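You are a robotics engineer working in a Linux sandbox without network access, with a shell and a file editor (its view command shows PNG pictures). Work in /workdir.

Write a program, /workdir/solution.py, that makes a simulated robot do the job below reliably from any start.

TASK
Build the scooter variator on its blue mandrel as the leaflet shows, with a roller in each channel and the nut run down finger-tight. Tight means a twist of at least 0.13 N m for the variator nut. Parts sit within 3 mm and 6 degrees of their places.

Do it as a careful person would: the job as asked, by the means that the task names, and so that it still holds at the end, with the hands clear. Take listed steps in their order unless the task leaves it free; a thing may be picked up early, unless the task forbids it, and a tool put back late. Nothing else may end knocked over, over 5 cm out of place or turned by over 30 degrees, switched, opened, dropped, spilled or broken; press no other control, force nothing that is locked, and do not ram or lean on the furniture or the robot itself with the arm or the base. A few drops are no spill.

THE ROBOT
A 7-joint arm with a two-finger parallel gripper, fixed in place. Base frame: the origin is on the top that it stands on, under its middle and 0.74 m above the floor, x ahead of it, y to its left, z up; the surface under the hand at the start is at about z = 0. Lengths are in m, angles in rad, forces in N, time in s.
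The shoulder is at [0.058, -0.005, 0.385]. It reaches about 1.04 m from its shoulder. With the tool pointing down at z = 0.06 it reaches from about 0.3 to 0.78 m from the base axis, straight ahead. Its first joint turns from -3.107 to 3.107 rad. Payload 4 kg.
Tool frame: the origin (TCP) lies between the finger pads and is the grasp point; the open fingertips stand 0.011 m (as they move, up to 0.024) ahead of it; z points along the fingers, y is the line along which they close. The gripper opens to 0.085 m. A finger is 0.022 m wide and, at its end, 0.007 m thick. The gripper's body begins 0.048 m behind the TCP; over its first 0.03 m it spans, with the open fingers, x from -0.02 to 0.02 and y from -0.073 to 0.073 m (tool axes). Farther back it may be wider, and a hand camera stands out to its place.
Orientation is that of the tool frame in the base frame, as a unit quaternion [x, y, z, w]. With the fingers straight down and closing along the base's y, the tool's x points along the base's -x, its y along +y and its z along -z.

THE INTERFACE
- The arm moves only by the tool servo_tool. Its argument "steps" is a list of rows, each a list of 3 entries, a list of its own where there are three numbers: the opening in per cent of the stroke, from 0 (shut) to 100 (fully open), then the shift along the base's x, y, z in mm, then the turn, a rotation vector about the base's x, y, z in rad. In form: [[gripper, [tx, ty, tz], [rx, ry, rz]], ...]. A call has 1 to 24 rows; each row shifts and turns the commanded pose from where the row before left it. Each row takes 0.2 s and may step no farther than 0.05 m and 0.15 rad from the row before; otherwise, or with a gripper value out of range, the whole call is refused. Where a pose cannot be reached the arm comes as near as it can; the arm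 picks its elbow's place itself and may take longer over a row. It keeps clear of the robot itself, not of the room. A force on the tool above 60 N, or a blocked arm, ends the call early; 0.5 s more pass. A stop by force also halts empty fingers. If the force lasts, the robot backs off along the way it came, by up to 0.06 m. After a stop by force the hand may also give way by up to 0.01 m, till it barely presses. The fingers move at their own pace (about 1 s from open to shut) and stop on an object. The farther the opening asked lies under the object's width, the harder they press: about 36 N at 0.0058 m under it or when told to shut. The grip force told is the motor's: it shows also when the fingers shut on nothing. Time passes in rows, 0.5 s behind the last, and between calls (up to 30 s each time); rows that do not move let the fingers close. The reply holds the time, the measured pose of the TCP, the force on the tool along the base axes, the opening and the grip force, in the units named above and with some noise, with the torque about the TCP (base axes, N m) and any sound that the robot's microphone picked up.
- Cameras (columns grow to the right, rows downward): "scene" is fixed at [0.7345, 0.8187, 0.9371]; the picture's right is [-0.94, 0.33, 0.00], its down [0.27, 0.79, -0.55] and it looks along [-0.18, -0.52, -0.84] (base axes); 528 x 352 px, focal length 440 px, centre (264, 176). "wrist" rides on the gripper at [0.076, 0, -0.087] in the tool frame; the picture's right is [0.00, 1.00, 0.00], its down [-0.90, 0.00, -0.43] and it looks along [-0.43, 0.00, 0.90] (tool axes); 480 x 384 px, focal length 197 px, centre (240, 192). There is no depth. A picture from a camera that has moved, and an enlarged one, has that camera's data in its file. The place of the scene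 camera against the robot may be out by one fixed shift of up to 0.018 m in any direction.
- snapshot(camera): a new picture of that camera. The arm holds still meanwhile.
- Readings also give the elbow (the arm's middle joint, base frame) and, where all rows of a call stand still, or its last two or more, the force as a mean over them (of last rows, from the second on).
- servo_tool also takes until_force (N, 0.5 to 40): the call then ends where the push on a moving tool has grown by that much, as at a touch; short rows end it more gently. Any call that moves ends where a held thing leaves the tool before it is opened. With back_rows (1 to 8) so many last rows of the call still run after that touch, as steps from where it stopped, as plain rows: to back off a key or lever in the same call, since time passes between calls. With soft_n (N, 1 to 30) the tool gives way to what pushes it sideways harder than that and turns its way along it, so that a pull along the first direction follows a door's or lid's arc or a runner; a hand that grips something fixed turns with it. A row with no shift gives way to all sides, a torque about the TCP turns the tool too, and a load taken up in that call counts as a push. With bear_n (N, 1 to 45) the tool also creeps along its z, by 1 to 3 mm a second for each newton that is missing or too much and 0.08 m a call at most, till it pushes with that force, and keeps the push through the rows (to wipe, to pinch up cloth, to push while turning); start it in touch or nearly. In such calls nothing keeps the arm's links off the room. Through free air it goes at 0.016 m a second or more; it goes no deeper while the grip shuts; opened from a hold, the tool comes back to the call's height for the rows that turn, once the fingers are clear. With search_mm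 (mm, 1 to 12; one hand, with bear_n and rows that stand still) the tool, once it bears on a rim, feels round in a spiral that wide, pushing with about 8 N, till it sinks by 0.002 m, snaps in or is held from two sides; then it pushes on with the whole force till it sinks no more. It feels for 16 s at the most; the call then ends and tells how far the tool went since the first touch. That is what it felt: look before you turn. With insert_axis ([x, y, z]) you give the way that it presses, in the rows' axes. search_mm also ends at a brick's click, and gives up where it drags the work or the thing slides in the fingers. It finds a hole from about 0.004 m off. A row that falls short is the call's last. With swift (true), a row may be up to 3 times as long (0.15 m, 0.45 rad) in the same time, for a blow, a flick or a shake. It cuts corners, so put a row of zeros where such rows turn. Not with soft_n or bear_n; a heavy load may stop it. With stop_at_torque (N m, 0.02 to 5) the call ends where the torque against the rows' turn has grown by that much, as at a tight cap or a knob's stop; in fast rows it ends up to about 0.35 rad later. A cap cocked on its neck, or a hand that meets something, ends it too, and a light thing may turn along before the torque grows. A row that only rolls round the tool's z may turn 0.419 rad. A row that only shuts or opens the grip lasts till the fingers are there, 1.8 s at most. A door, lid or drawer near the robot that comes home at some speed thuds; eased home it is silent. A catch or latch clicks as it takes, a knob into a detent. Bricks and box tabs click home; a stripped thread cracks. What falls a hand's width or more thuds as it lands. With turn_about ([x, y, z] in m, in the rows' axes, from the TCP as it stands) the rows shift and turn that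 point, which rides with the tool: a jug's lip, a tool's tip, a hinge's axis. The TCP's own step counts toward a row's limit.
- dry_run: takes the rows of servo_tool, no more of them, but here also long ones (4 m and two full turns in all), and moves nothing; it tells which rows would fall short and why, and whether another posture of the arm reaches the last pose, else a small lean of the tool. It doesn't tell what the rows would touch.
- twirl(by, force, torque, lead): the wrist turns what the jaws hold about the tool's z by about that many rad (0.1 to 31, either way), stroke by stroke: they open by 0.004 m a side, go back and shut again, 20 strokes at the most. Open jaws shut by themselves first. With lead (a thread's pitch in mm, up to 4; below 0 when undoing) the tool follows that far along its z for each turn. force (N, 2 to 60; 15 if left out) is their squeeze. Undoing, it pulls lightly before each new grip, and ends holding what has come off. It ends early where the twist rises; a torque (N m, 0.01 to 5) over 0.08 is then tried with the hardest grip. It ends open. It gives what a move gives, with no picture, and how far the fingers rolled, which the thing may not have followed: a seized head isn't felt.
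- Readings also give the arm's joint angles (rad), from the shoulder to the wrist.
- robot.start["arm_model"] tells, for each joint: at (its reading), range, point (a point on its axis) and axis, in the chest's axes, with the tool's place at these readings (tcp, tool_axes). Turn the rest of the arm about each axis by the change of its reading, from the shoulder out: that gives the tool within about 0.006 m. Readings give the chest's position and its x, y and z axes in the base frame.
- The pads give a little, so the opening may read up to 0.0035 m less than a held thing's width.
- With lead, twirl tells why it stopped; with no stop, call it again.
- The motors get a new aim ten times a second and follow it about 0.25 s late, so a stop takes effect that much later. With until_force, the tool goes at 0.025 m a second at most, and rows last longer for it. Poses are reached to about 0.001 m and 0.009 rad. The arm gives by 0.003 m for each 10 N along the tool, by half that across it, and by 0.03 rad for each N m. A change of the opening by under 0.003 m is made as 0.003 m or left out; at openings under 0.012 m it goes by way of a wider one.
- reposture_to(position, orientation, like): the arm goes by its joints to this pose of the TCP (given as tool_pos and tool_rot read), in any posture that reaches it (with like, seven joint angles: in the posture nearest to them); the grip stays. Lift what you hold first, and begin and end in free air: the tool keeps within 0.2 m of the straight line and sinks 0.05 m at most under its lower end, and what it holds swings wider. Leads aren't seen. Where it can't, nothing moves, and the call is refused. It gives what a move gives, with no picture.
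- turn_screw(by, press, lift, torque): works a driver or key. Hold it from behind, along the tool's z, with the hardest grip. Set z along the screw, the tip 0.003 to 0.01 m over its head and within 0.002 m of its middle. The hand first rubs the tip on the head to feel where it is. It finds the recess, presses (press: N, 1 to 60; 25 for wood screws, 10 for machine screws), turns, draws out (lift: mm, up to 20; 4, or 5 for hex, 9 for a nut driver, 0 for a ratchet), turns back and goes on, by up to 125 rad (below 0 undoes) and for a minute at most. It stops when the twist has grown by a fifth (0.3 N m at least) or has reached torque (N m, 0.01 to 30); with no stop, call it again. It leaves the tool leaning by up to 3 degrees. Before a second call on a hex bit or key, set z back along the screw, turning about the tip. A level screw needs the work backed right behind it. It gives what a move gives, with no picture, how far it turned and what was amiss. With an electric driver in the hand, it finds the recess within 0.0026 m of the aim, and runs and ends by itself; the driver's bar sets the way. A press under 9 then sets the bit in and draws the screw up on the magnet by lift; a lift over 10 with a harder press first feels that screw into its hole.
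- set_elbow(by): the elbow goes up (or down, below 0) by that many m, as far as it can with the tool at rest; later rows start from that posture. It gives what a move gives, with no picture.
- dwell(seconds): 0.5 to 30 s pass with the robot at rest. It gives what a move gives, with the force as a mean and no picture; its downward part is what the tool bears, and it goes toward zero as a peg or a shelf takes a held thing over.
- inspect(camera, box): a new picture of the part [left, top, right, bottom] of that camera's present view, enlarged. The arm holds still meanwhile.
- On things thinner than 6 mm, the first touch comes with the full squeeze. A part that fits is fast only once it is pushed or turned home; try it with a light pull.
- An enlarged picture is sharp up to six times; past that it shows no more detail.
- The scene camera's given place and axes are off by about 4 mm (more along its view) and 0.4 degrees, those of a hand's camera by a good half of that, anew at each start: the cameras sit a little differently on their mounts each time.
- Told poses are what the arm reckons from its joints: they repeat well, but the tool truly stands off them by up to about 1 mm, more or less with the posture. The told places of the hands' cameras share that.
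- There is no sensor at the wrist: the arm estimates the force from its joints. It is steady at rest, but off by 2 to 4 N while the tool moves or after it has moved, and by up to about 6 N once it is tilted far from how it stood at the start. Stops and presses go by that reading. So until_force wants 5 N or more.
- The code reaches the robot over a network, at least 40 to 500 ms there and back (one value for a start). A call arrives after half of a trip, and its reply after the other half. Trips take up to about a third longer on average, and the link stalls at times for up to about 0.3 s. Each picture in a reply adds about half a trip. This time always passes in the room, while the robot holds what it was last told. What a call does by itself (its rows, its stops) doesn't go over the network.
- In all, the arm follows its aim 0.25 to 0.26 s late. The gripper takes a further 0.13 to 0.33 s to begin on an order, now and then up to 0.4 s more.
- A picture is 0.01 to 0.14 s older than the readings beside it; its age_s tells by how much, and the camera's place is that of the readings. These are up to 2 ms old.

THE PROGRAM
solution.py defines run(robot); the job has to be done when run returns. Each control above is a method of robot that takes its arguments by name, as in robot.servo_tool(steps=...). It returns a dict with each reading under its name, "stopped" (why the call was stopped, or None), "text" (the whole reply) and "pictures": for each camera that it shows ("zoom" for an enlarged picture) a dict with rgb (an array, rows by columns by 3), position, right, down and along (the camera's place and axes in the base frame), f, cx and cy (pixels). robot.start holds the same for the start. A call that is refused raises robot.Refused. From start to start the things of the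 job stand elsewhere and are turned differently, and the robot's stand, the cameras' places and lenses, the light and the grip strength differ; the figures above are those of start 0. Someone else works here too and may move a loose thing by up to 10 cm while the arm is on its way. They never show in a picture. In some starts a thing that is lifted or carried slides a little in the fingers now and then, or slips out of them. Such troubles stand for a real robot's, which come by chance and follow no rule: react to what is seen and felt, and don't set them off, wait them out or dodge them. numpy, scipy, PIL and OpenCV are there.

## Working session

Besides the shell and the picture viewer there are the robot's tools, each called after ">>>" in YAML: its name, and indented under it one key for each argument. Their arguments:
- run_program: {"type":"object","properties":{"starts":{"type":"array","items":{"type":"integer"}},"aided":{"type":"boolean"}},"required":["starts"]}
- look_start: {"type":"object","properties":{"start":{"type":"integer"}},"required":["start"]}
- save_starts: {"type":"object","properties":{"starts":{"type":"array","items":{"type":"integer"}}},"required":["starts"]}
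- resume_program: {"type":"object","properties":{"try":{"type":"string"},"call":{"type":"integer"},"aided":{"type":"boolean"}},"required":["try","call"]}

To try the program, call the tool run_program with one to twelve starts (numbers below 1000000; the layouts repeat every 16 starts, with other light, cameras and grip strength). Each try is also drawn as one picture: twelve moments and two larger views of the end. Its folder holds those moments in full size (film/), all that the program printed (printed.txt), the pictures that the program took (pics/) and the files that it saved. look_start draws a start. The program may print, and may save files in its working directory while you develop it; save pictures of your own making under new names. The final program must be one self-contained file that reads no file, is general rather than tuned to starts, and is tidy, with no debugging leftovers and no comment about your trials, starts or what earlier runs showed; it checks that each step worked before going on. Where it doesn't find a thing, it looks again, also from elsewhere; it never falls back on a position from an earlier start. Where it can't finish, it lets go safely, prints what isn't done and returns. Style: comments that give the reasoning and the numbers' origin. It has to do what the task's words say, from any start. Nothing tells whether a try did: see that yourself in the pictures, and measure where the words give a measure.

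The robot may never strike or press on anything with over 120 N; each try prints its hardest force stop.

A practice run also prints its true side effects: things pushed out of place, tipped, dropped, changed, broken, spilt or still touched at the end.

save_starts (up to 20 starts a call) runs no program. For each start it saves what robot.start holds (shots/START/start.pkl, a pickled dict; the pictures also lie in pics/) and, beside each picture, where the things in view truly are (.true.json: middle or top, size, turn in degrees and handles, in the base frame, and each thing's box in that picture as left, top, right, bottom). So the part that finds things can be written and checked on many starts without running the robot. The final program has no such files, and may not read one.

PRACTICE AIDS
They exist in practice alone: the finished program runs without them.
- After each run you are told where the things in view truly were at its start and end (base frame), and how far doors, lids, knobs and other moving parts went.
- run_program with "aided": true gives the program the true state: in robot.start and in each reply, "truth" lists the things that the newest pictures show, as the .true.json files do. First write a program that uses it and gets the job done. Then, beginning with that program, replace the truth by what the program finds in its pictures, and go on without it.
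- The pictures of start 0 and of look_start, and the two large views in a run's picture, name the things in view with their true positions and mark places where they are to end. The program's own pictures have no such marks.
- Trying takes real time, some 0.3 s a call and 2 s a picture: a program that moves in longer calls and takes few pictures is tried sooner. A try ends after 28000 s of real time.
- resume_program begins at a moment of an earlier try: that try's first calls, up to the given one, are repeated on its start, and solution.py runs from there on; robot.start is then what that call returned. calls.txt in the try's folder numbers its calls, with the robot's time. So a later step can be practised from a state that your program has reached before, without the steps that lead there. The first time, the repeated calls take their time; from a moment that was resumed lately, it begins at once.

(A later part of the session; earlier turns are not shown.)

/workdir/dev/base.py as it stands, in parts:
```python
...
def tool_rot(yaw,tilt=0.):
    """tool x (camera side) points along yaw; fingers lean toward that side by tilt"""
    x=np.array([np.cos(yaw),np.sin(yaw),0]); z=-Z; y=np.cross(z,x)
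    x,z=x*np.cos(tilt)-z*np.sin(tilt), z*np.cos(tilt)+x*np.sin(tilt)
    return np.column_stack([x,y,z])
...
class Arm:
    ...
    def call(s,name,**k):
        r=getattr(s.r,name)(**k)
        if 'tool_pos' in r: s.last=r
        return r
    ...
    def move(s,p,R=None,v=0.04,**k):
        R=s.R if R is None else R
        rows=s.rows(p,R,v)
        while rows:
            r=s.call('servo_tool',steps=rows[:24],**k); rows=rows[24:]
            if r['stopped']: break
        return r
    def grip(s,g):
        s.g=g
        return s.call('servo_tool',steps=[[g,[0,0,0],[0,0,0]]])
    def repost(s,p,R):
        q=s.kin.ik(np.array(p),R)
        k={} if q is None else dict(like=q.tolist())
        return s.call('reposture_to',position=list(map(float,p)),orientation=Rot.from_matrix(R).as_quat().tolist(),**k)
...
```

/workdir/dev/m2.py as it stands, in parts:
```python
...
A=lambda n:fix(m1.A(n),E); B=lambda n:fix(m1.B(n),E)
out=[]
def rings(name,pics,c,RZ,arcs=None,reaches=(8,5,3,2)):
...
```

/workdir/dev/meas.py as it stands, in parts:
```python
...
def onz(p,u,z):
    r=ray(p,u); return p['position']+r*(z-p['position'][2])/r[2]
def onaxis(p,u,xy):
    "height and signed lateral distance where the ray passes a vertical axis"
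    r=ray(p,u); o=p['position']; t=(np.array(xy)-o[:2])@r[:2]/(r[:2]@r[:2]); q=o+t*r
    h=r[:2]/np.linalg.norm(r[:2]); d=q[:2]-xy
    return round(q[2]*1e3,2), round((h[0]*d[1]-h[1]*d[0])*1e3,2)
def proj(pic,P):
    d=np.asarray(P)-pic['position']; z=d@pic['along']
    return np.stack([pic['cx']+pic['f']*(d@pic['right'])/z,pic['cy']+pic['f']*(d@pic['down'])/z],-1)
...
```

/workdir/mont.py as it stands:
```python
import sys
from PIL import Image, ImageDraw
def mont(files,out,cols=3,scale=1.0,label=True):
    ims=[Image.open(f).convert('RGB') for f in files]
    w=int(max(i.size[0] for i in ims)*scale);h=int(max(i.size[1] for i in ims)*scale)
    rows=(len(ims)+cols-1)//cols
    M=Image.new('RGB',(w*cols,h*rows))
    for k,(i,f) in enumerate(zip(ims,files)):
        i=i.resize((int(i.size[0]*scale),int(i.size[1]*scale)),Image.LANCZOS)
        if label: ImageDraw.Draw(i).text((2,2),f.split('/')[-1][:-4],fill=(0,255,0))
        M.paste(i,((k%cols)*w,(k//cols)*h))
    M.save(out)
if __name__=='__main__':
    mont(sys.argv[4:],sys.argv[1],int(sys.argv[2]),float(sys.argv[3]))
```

View /workdir/pics/a.png

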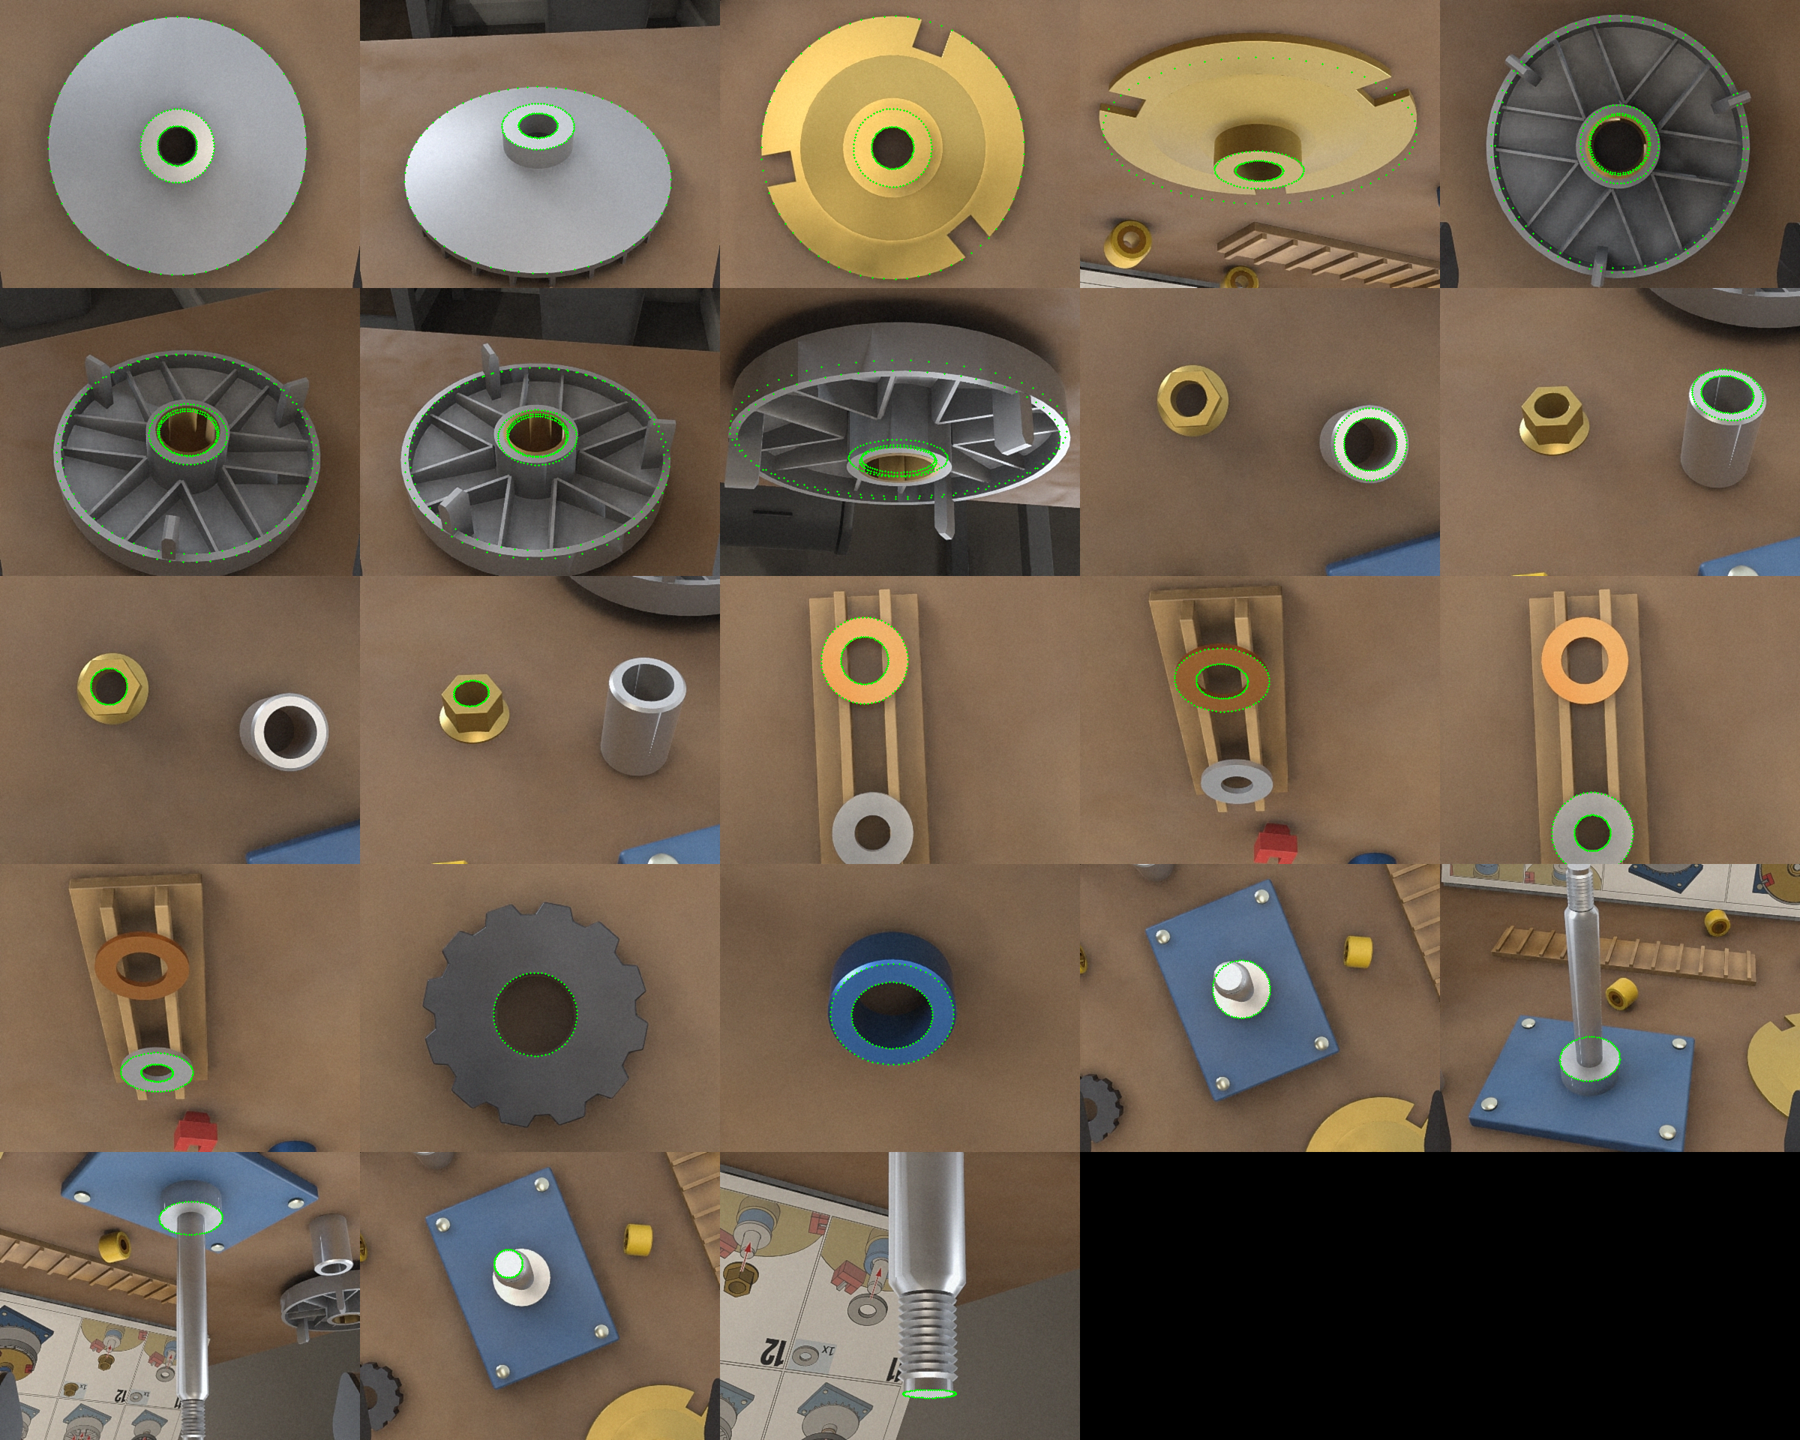

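```bash
cd /workdir/dev; cat > m3.py <<'E'
from m2 import *
rings('ramp',[A(27),B(14)],(0.5531,0.0801),[(53.5,11.5),(15.1,17),(8.2,17)],reaches=(6,4,3,2))
c=rings('slide',[A(32),A(37),A(42),B(29)],(0.8082,0.3364),[(58,25),(55,25),(17,31),(13.5,31),(12.2,31)],reaches=(4,3,2))
rings('shoulder',[A(57),A(61),B(24)],(0.6325,0.2154),[(18,22)],reaches=(4,3,2))
def tri(L):
    M=np.zeros((3,3));b=np.zeros(3)
    for p,u in L:
        r=ray(p,u);r/=np.linalg.norm(r);Q=np.eye(3)-np.outer(r,r);M+=Q;b+=Q@p['position']
    return np.linalg.solve(M,b)
m=lambda u,off,s:(np.array(u)-off+.5)/s
a32=lambda *u:(A(32),m(u,(1152,460),1.2)); a37=lambda *u:(A(37),m(u,(0,920),1.2)); a42=lambda *u:(A(42),m(u,(576,920),1.2))
def pol(P,c=c): d=P[:2]-c; return np.round([np.hypot(*d)*1e3,np.degrees(np.arctan2(d[1],d[0])),P[2]*1e3],1)
print('post top outer',pol(tri([a32(1260,552),a37(141,1030)])),pol(tri([a32(1646,613),a37(492,1065)])),pol(tri([a32(1403,917),a37(270,1322)])))
print('post top inner',pol(tri([a32(1290,578),a37(164,1042)])),pol(tri([a32(1614,624),a37(462,1074)])))
print('post foot inner',pol(tri([a32(1309,592),a37(176,1109)])),pol(tri([a32(1592,631),a37(447,1136)])))
print('rib inner',pol(tri([a32(1428,764),a37(290,1228)])),pol(tri([a32(1494,739),a37(358,1208)])),pol(tri([a32(1371,719),a37(233,1192)])))
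print('rib outer',pol(tri([a32(1242,699),a37(103,1175)])),pol(tri([a32(1252,633),a37(121,1124)])),pol(tri([a32(1635,689),a37(492,1164)])),pol(tri([a32(1621,755),a37(493,1221)])))
print('hub foot',onaxis(A(37),m((300,1246),(0,920),1.2),c+0.017*(A(37)['position'][:2]-c)/np.linalg.norm(A(37)['position'][:2]-c)))
def near(p,c,r): d=p['position'][:2]-c; return np.array(c)+r*d/np.linalg.norm(d)
print('rim bottom',onaxis(B(29),m((1318,472),(1056,422),1.1),near(B(29),c,0.058)))
rc=np.array([0.5531,0.0801])
print('ramp hub foot',onaxis(B(14),m((1317,181),(1056,0),1.1),near(B(14),rc,0.015)),'rim bottom',onaxis(B(14),m((1317,47),(1056,0),1.1),near(B(14),rc,0.054)))
fc=np.array([0.6186,0.5053]);print('finned hub foot',onaxis(A(52),m((285,267),(0,0),1.2),near(A(52),fc,0.015)))
for u in [(899,492),(884,535),(931,551),(946,509),(643,708),(690,701),(698,750),(653,759),(1008,838),(977,803),(939,835),(968,871)]: print(pol(onz(A(27),m(u,(576,460),1.2),0.012),rc),end=' ')
print()
# guide side faces: plane x=0.4485 (B4), plane y=0.3258 (B9)
def onplane(p,u,i,v):
    r=ray(p,u);return (p['position']+r*(v-p['position'][i])/r[i])*1e3
for u in [(214,187),(314,187),(214,245),(315,245)]: print('head',onplane(B(4),m(u,(0,0),1.1),0,0.4485).round(1))
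for u in [(215,150),(290,152),(298,166),(298,186)]: print('foot',onplane(B(4),m(u,(0,0),1.1),0,0.4515).round(1))
for u in [(734,188),(858,195)]: print('head',onplane(B(9),m(u,(528,0),1.1),1,0.3258).round(1))
for u in [(750,188),(752,168),(760,153),(828,157),(835,172),(835,193)]: print('foot',onplane(B(9),m(u,(528,0),1.1),1,0.3235).round(1))
nc=np.array([0.6741,0.3621])
for u in [(148,595),(200,591),(227,635),(204,680),(153,683),(127,640)]: print(pol(onz(A(66),m(u,(0,460),1.2),0.013),nc),end=' ')
for u in [(180,583),(238,640),(180,697)]: print(pol(onz(A(66),m(u,(0,460),1.2),0.001),nc),end=' ')
print('plate',[ (onz(A(57),m(u,(576,0),1.2),0.009)*1e3).round(1) for u in [(682,104),(878,26),(989,297),(793,378)]])
print('plate top',tri([(A(57),m((682,104),(576,0),1.2)),(A(61),m((1199,405),(1152,0),1.2))]))
print('rails',[(onz(A(76),m(u,(1152,460),1.2),z)*1e3).round(1) for u,z in [((1335,485),.014),((1351,485),.014),((1407,482),.014),((1423,482),.014),((1295,496),.004),((1467,489),.004)]])
for a in (0,8,15,22): pass
print('dog',[pol(onz(A(81),m(u,(0,920),1.2),0.01),np.array([0.51902,0.28052])) for u in [(296,982),(337,990),(281,1000),(257,1001),(243,985)]])
Image.fromarray(np.vstack([np.hstack(out[i:i+3]) for i in (0,3)])).save('../pics/a.png')
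E
python3 m3.py
```

```text
ramp [553.07  80.11] [[52.38, 10.91], [15.14, 16.83], [8.15, 16.89]] 0.15
slide [807.21 336.23] [[58.45, 25.78], [55.32, 25.72], [18.19, 31.8], [14.08, 31.92], [12.16, 32.08]] 0.3
shoulder [632.43 215.39] [[18.21, 23.6]] 0.18
post top outer [58.3 77.2 40.9] [ 57.6 -42.8  42.4] [  57.9 -162.6   41.3]
post top inner [48.  77.9 42.6] [ 48.8 -42.3  41.6]
post foot inner [47.8 77.4 14.3] [ 49.2 -42.   14.4]
rib inner [  20.  -161.9   22. ] [  20.5 -102.7   21. ] [ 19.9 137.   21. ]
rib outer [ 55.  117.6  21.6] [54.8 97.7 21.8] [ 55.5 -62.4  22.2] [ 55.  -82.4  21.1]
hub foot (np.float64(8.8), np.float64(-1.45))
rim bottom (np.float64(10.28), np.float64(-0.58))
ramp hub foot (np.float64(6.65), np.float64(-0.49)) rim bottom (np.float64(-0.65), np.float64(-0.65))
finned hub foot (np.float64(20.96), np.float64(-0.05))
[51.9 -1.4 12. ] [40.7  0.4 12. ] [ 40.9 -17.   12. ] [ 51.9 -15.1  12. ] [ 51.8 104.8  12. ] [ 40.2 103.3  12. ] [ 40.4 120.9  12. ] [ 51.7 119.1  12. ] [  52.3 -120.8   12. ] [  40.8 -119.    12. ] [  40.6 -136.4   12. ] [  52.  -134.9   12. ] 
head [448.5 311.9   7.2]
head [448.5 326.1   6.8]
head [448.5 312.   15.9]
head [448.5 326.1  15.6]
foot [451.5 312.    0.2]
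foot [451.5 322.9   0.2]
foot [451.5 324.1   2.4]
foot [451.5 324.1   5.5]
head [448.6 325.8   7.1]
head [466.5 325.8   7.2]
foot [451.1 323.5   6.1]
foot [451.3 323.5   2.9]
foot [452.5 323.5   0.4]
foot [462.6 323.5   0.5]
foot [463.6 323.5   2.8]
foot [463.5 323.5   6.1]
[10.7 60.6 13. ] [11.4 -1.1 13. ] [ 11.5 -59.6  13. ] [  11.5 -116.7   13. ] [  11.1 -175.7   13. ] [ 10.2 122.7  13. ] [13.1 29.   1. ] [ 13.3 -61.6   1. ] [  13.2 -151.8    1. ] plate [array([644.9, 289.8,   9. ]), array([706.4, 227.5,   9. ]), array([620.7, 141.1,   9. ]), array([557.9, 203. ,   9. ])]
plate top [0.6449 0.2902 0.0073]
rails [array([473.6, 218.5,  14. ]), array([475. , 215.3,  14. ]), array([480.5, 204.2,  14. ]), array([481.9, 200.9,  14. ]), array([469.3, 228. ,   4. ]), array([486.5, 191.9,   4. ])]
dog [array([22.8, 23.7, 10. ]), array([22.9, 10.4, 10. ]), array([20.4, 28.5, 10. ]), array([20.5, 37.1, 10. ]), array([22.8, 40.8, 10. ])]
```

```bash
cd /workdir
cd dev; python3 - <<'E'
from m2 import *
rings('ramp',[A(27),B(14)],(0.5531,0.0801),[(54,3),(15.1,17),(8.2,17)],reaches=(4,3,2))
def pol(P,c): d=P[:2]-c; return np.round([np.hypot(*d)*1e3,np.degrees(np.arctan2(d[1],d[0])),P[2]*1e3],1)
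m=lambda u,off,s:(np.array(u)-off+.5)/s
rc=np.array([0.5531,0.0801])
for u in [(899,492),(884,535),(931,551),(946,509),(643,708),(690,701),(698,750),(653,759),(1008,838),(977,803),(939,835),(968,871),(852,547),(852,616)]: print(pol(onz(A(27),m(u,(576,460),1.2),0.003),rc),end=' ')
E
cd ..; cat > dev/e4.py <<'E'
def show(r,tag=''):
    print(tag,r['time'],r['tool_pos'],'F',r['ft_force'],'w',r['width'],r['grip_force'],r['stopped'],[l for l in r['text'].split('\n') if 'sound' in l or 'heard' in l])
def run(robot):
    a=Arm(robot)
    sc=robot.start['pictures']['scene']
    P=np.array([0.5,0.3,0.45]); d=P-sc['position']; d/=np.linalg.norm(d)
    z=np.cross([0,0,1.],d); z/=np.linalg.norm(z)
    if z[0]<0: z=-z
    for k,(y,g) in enumerate(((d,100),(-np.cross(d,z),100),(-np.cross(d,z),25))):
        R=np.column_stack([np.cross(y,z),y,z])
        try: r=a.repost(P+0.12*z,R)
        except Exception as e: print(e); continue
        r=a.grip(g); print(r['tool_pos'],r['tool_rot'])
        u=proj(sc,P); a.call('inspect',camera='scene',box=[int(u[0]-105),int(u[1]-70),int(u[0]+105),int(u[1]+70)])
    R=tool_rot(0.5); a.repost([0.52,0.4,0.2],R)
    for g in (100,60,30,0):
        a.grip(g); a.move([0.52,0.4,0.032],R)
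        show(a.call('dwell',seconds=0.5))
        r=a.call('servo_tool',steps=[[g,[0,0,-1.5],[0,0,0]]]*20,until_force=6); show(r,'touch')
        show(a.call('dwell',seconds=0.5))
        for i in range(4): show(a.call('servo_tool',steps=[[g,[0,0,0.5],[0,0,0]]]),'up')
        a.move([0.52,0.4,0.04],R)
    a.grip(70)
    a.move([0.519,0.2805,0.06],R); show(a.move([0.519,0.2805,0.025],R)); show(a.move([0.519,0.2805,0.025],R))
    show(a.grip(0),'grip')
    a.move([0.519,0.2805,0.2],R); a.move([0.6324,0.2154,0.2],R)
    for i in range(3): show(a.move([0.6324,0.2154,0.175],R))
    a.call('snapshot',camera='wrist')
    a.call('inspect',camera='wrist',box=[180,185,300,281])
    r=a.call('servo_tool',steps=[[0,[0,0,-3],[0,0,0]]]*22,until_force=10); show(r,'down')
    a.call('inspect',camera='wrist',box=[140,185,340,345])
    show(a.grip(70),'open')
    show(a.move([0.6324,0.2154,0.2],R))
    a.call('snapshot',camera='wrist')
E
cat dev/base.py dev/e4.py > solution.py
```

```text
ramp [553.04  80.11] [[54.37, 2.57], [15.14, 16.81], [8.16, 16.88]] 0.22
[53.9 -1.3  3. ] [42.3  0.5  3. ] [ 42.5 -16.9   3. ] [ 53.9 -15.    3. ] [ 54.1 104.9   3. ] [ 41.9 103.4   3. ] [ 42.2 120.9   3. ] [ 53.9 119.1   3. ] [  54.4 -120.9    3. ] [  42.4 -119.2    3. ] [  42.3 -136.6    3. ] [  54.2 -135.     3. ] [38.4 11.8  3. ] [20.6 12.   3. ] 
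```

>>> run_program:
  starts: [1]

```text
start 1: the program ran to its end; ended at 114 s after 67 calls; force stops 0; side effects: none; picture: runs/008_start1/film.png
truly, at the start (base frame, m): starter dog middle [0.52, 0.28, 0.005], turned -23.0 degrees; finned drive face middle [0.619, 0.505, 0.016], turned -105.0 degrees; copper shim middle [0.456, 0.199, 0.015], turned -154.0 degrees; long drive boss middle [0.689, 0.303, 0.018], turned 172.0 degrees; sliding face middle [0.808, 0.336, 0.021], turned -133.0 degrees; roller weight middle [0.635, -0.004, 0.01], turned 52.0 degrees; roller weight middle [0.553, -0.144, 0.01], turned -134.0 degrees; roller weight middle [0.607, 0.328, 0.01], turned -145.0 degrees; roller weight middle [0.446, 0.061, 0.01], turned -168.0 degrees; roller weight middle [0.686, 0.155, 0.01], turned 18.0 degrees; roller weight middle [0.72, 0.027, 0.01], turned 61.0 degrees; ramp plate middle [0.554, 0.08, 0.009], turned 142.0 degrees; slide guide middle [0.458, 0.319, 0.008], turned -92.0 degrees; slide guide middle [0.349, 0.133, 0.008], turned -169.0 degrees; slide guide middle [0.544, -0.052, 0.008], turned -152.0 degrees; spacer collar middle [0.333, 0.069, 0.006], turned 176.0 degrees
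truly, at the end (base frame, m): starter dog middle [0.633, 0.215, 0.029], turned -19.0 degrees; finned drive face middle [0.619, 0.505, 0.016], turned -105.0 degrees; copper shim middle [0.456, 0.199, 0.015], turned -154.0 degrees; long drive boss middle [0.689, 0.303, 0.018], turned 172.0 degrees; sliding face middle [0.808, 0.336, 0.021], turned -133.0 degrees; roller weight middle [0.635, -0.004, 0.01], turned 52.0 degrees; roller weight middle [0.553, -0.144, 0.01], turned -134.0 degrees; roller weight middle [0.607, 0.328, 0.01], turned -145.0 degrees; roller weight middle [0.446, 0.061, 0.01], turned -168.0 degrees; roller weight middle [0.686, 0.155, 0.01], turned 18.0 degrees; roller weight middle [0.72, 0.027, 0.01], turned 61.0 degrees; ramp plate middle [0.554, 0.08, 0.009], turned 142.0 degrees; slide guide middle [0.458, 0.319, 0.008], turned -92.0 degrees; slide guide middle [0.349, 0.133, 0.008], turned -169.0 degrees; slide guide middle [0.544, -0.052, 0.008], turned -152.0 degrees; spacer collar middle [0.333, 0.069, 0.006], turned 176.0 degrees
4] w 0.0513 0.0 stopped in row 11: the force on the tool changed by as much as was asked; the commanded pose now lies on the row's line, as far along as the tool got []
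 50.6 [0.5201, 0.4002, 0.0207] F [-1.4, -1.0, -0.1] w 0.0513 0.1 None []
up 51.8 [0.5201, 0.4002, 0.0207] F [-1.3, -1.1, -0.1] w 0.0513 0.0 None []
up 52.9 [0.5201, 0.4, 0.0219] F [-0.7, 0.5, -1.3] w 0.0513 0.0 None []
up 54.1 [0.5201, 0.4, 0.0218] F [-0.8, 0.4, -1.2] w 0.0513 0.1 None []
up 55.3 [0.5203, 0.4001, 0.0228] F [-0.3, -1.1, -1.0] w 0.0513 0.0 None []
 60.9 [0.5202, 0.4003, 0.032] F [0.3, -1.7, 0.4] w 0.0251 0.1 None []
touch 63.7 [0.5194, 0.3998, 0.024] F [-0.7, -3.1, 0.6] w 0.0251 0.0 stopped in row 9: the force on the tool changed by as much as was asked; the commanded pose now lies on the row's line, as far along as the tool got []
 65.2 [0.5194, 0.3998, 0.024] F [-0.4, -2.9, 0.3] w 0.0251 0.0 None []
up 66.3 [0.5194, 0.3998, 0.024] F [-0.5, -2.9, 0.2] w 0.0251 0.0 None []
up 67.6 [0.5194, 0.3998, 0.0249] F [-0.3, -2.3, -1.4] w 0.0251 0.1 None []
up 68.8 [0.5194, 0.3998, 0.0248] F [-0.3, -2.3, -1.4] w 0.0251 0.0 None []
up 69.9 [0.5196, 0.3999, 0.026] F [-0.5, -2.2, -1.0] w 0.0251 0.1 None []
 75.7 [0.5198, 0.3994, 0.0327] F [-0.2, -2.1, -0.4] w 0.0 25.7 None []
touch 78.5 [0.5202, 0.3992, 0.0239] F [0.0, -1.4, 1.3] w 0.0 25.5 stopped in row 9: the force on the tool changed by as much as was asked; the commanded pose now lies on the row's line, as far along as the tool got []
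 79.9 [0.5203, 0.3994, 0.0239] F [0.4, -1.1, 0.6] w 0.0 25.2 None []
up 81.1 [0.5203, 0.3994, 0.0239] F [0.4, -1.1, 0.7] w 0.0 25.7 None []
up 82.2 [0.5203, 0.3997, 0.0249] F [1.0, -1.1, 0.1] w 0.0 25.5 None []
up 83.4 [0.5202, 0.3996, 0.0247] F [1.1, -1.1, 0.2] w 0.0 25.2 None []
up 84.6 [0.5203, 0.3996, 0.026] F [1.3, -0.4, -0.3] w 0.0 24.9 None []
 91.1 [0.5197, 0.2806, 0.025] F [0.4, -2.7, -0.3] w 0.06 0.1 None []
 92.3 [0.5196, 0.2805, 0.0251] F [0.5, -2.7, -0.2] w 0.06 0.0 None []
grip 94.8 [0.5192, 0.2806, 0.0252] F [-1.0, -0.1, 1.1] w 0.0445 33.5 None []
 100.2 [0.6321, 0.2156, 0.1743] F [-0.6, -1.2, 0.3] w 0.0445 33.6 None []
 101.3 [0.6323, 0.2155, 0.1753] F [1.0, -2.2, -1.0] w 0.0445 33.1 None []
 102.5 [0.6323, 0.2154, 0.1751] F [2.0, -1.8, -1.5] w 0.0445 33.3 None []
down 109.2 [0.6327, 0.2152, 0.1088] F [-0.6, -0.4, -0.5] w 0.0445 33.4 None []
open 111.5 [0.6327, 0.2152, 0.1089] F [-0.6, -0.4, 0.5] w 0.0597 0.0 None []
 113.0 [0.6319, 0.216, 0.2002] F [1.8, -1.2, -0.2] w 0.0597 0.1 None []
```

```bash
cd /workdir; head -16 runs/008_start1/printed.txt | cut -c1-110; ls runs/008_start1/pics/*.png | xargs -n1 basename | tr '\n' ' '; F=(runs/008_start1/pics/*.png); python3 mont.py pics/a.png 3 1.1 ${F[@]:2:9}
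```

```text
[0.6112, 0.2558, 0.4502] [0.518, -0.48, 0.661, -0.254]
[0.6112, 0.2553, 0.45] [-0.029, 0.707, -0.288, 0.645]
[0.6112, 0.2553, 0.4499] [-0.029, 0.707, -0.288, 0.645]
 29.6 [0.5204, 0.3996, 0.0321] F [0.8, -2.2, 1.2] w 0.0851 0.1 None []
touch 34.1 [0.5206, 0.3996, 0.0109] F [-0.6, -0.8, 2.4] w 0.0851 0.3 stopped in row 18: the force on the tool 
 35.5 [0.5206, 0.3997, 0.0109] F [-0.6, -0.7, 2.1] w 0.0851 0.1 None []
up 36.7 [0.5206, 0.3997, 0.0109] F [-0.5, -0.6, 2.1] w 0.0851 0.1 None []
up 37.9 [0.5204, 0.3997, 0.012] F [-0.8, -0.8, 0.4] w 0.0851 0.0 None []
up 39.0 [0.5204, 0.3997, 0.0119] F [-0.8, -0.8, 0.5] w 0.0851 0.0 None []
up 40.2 [0.5205, 0.3999, 0.0128] F [-0.9, -1.0, -0.2] w 0.0851 0.1 None []
 46.0 [0.5199, 0.3998, 0.0314] F [0.9, -1.0, -0.8] w 0.0513 0.1 None []
touch 49.1 [0.52, 0.4001, 0.0207] F [-1.6, -1.3, 0.4] w 0.0513 0.0 stopped in row 11: the force on the tool ch
 50.6 [0.5201, 0.4002, 0.0207] F [-1.4, -1.0, -0.1] w 0.0513 0.1 None []
up 51.8 [0.5201, 0.4002, 0.0207] F [-1.3, -1.1, -0.1] w 0.0513 0.0 None []
up 52.9 [0.5201, 0.4, 0.0219] F [-0.7, 0.5, -1.3] w 0.0513 0.0 None []
up 54.1 [0.5201, 0.4, 0.0218] F [-0.8, 0.4, -1.2] w 0.0513 0.1 None []
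000_scene.png 000_wrist.png 004_zoom.png 008_zoom.png 012_zoom.png 078_wrist.png 079_zoom.png 082_zoom.png 085_wrist.png 
```

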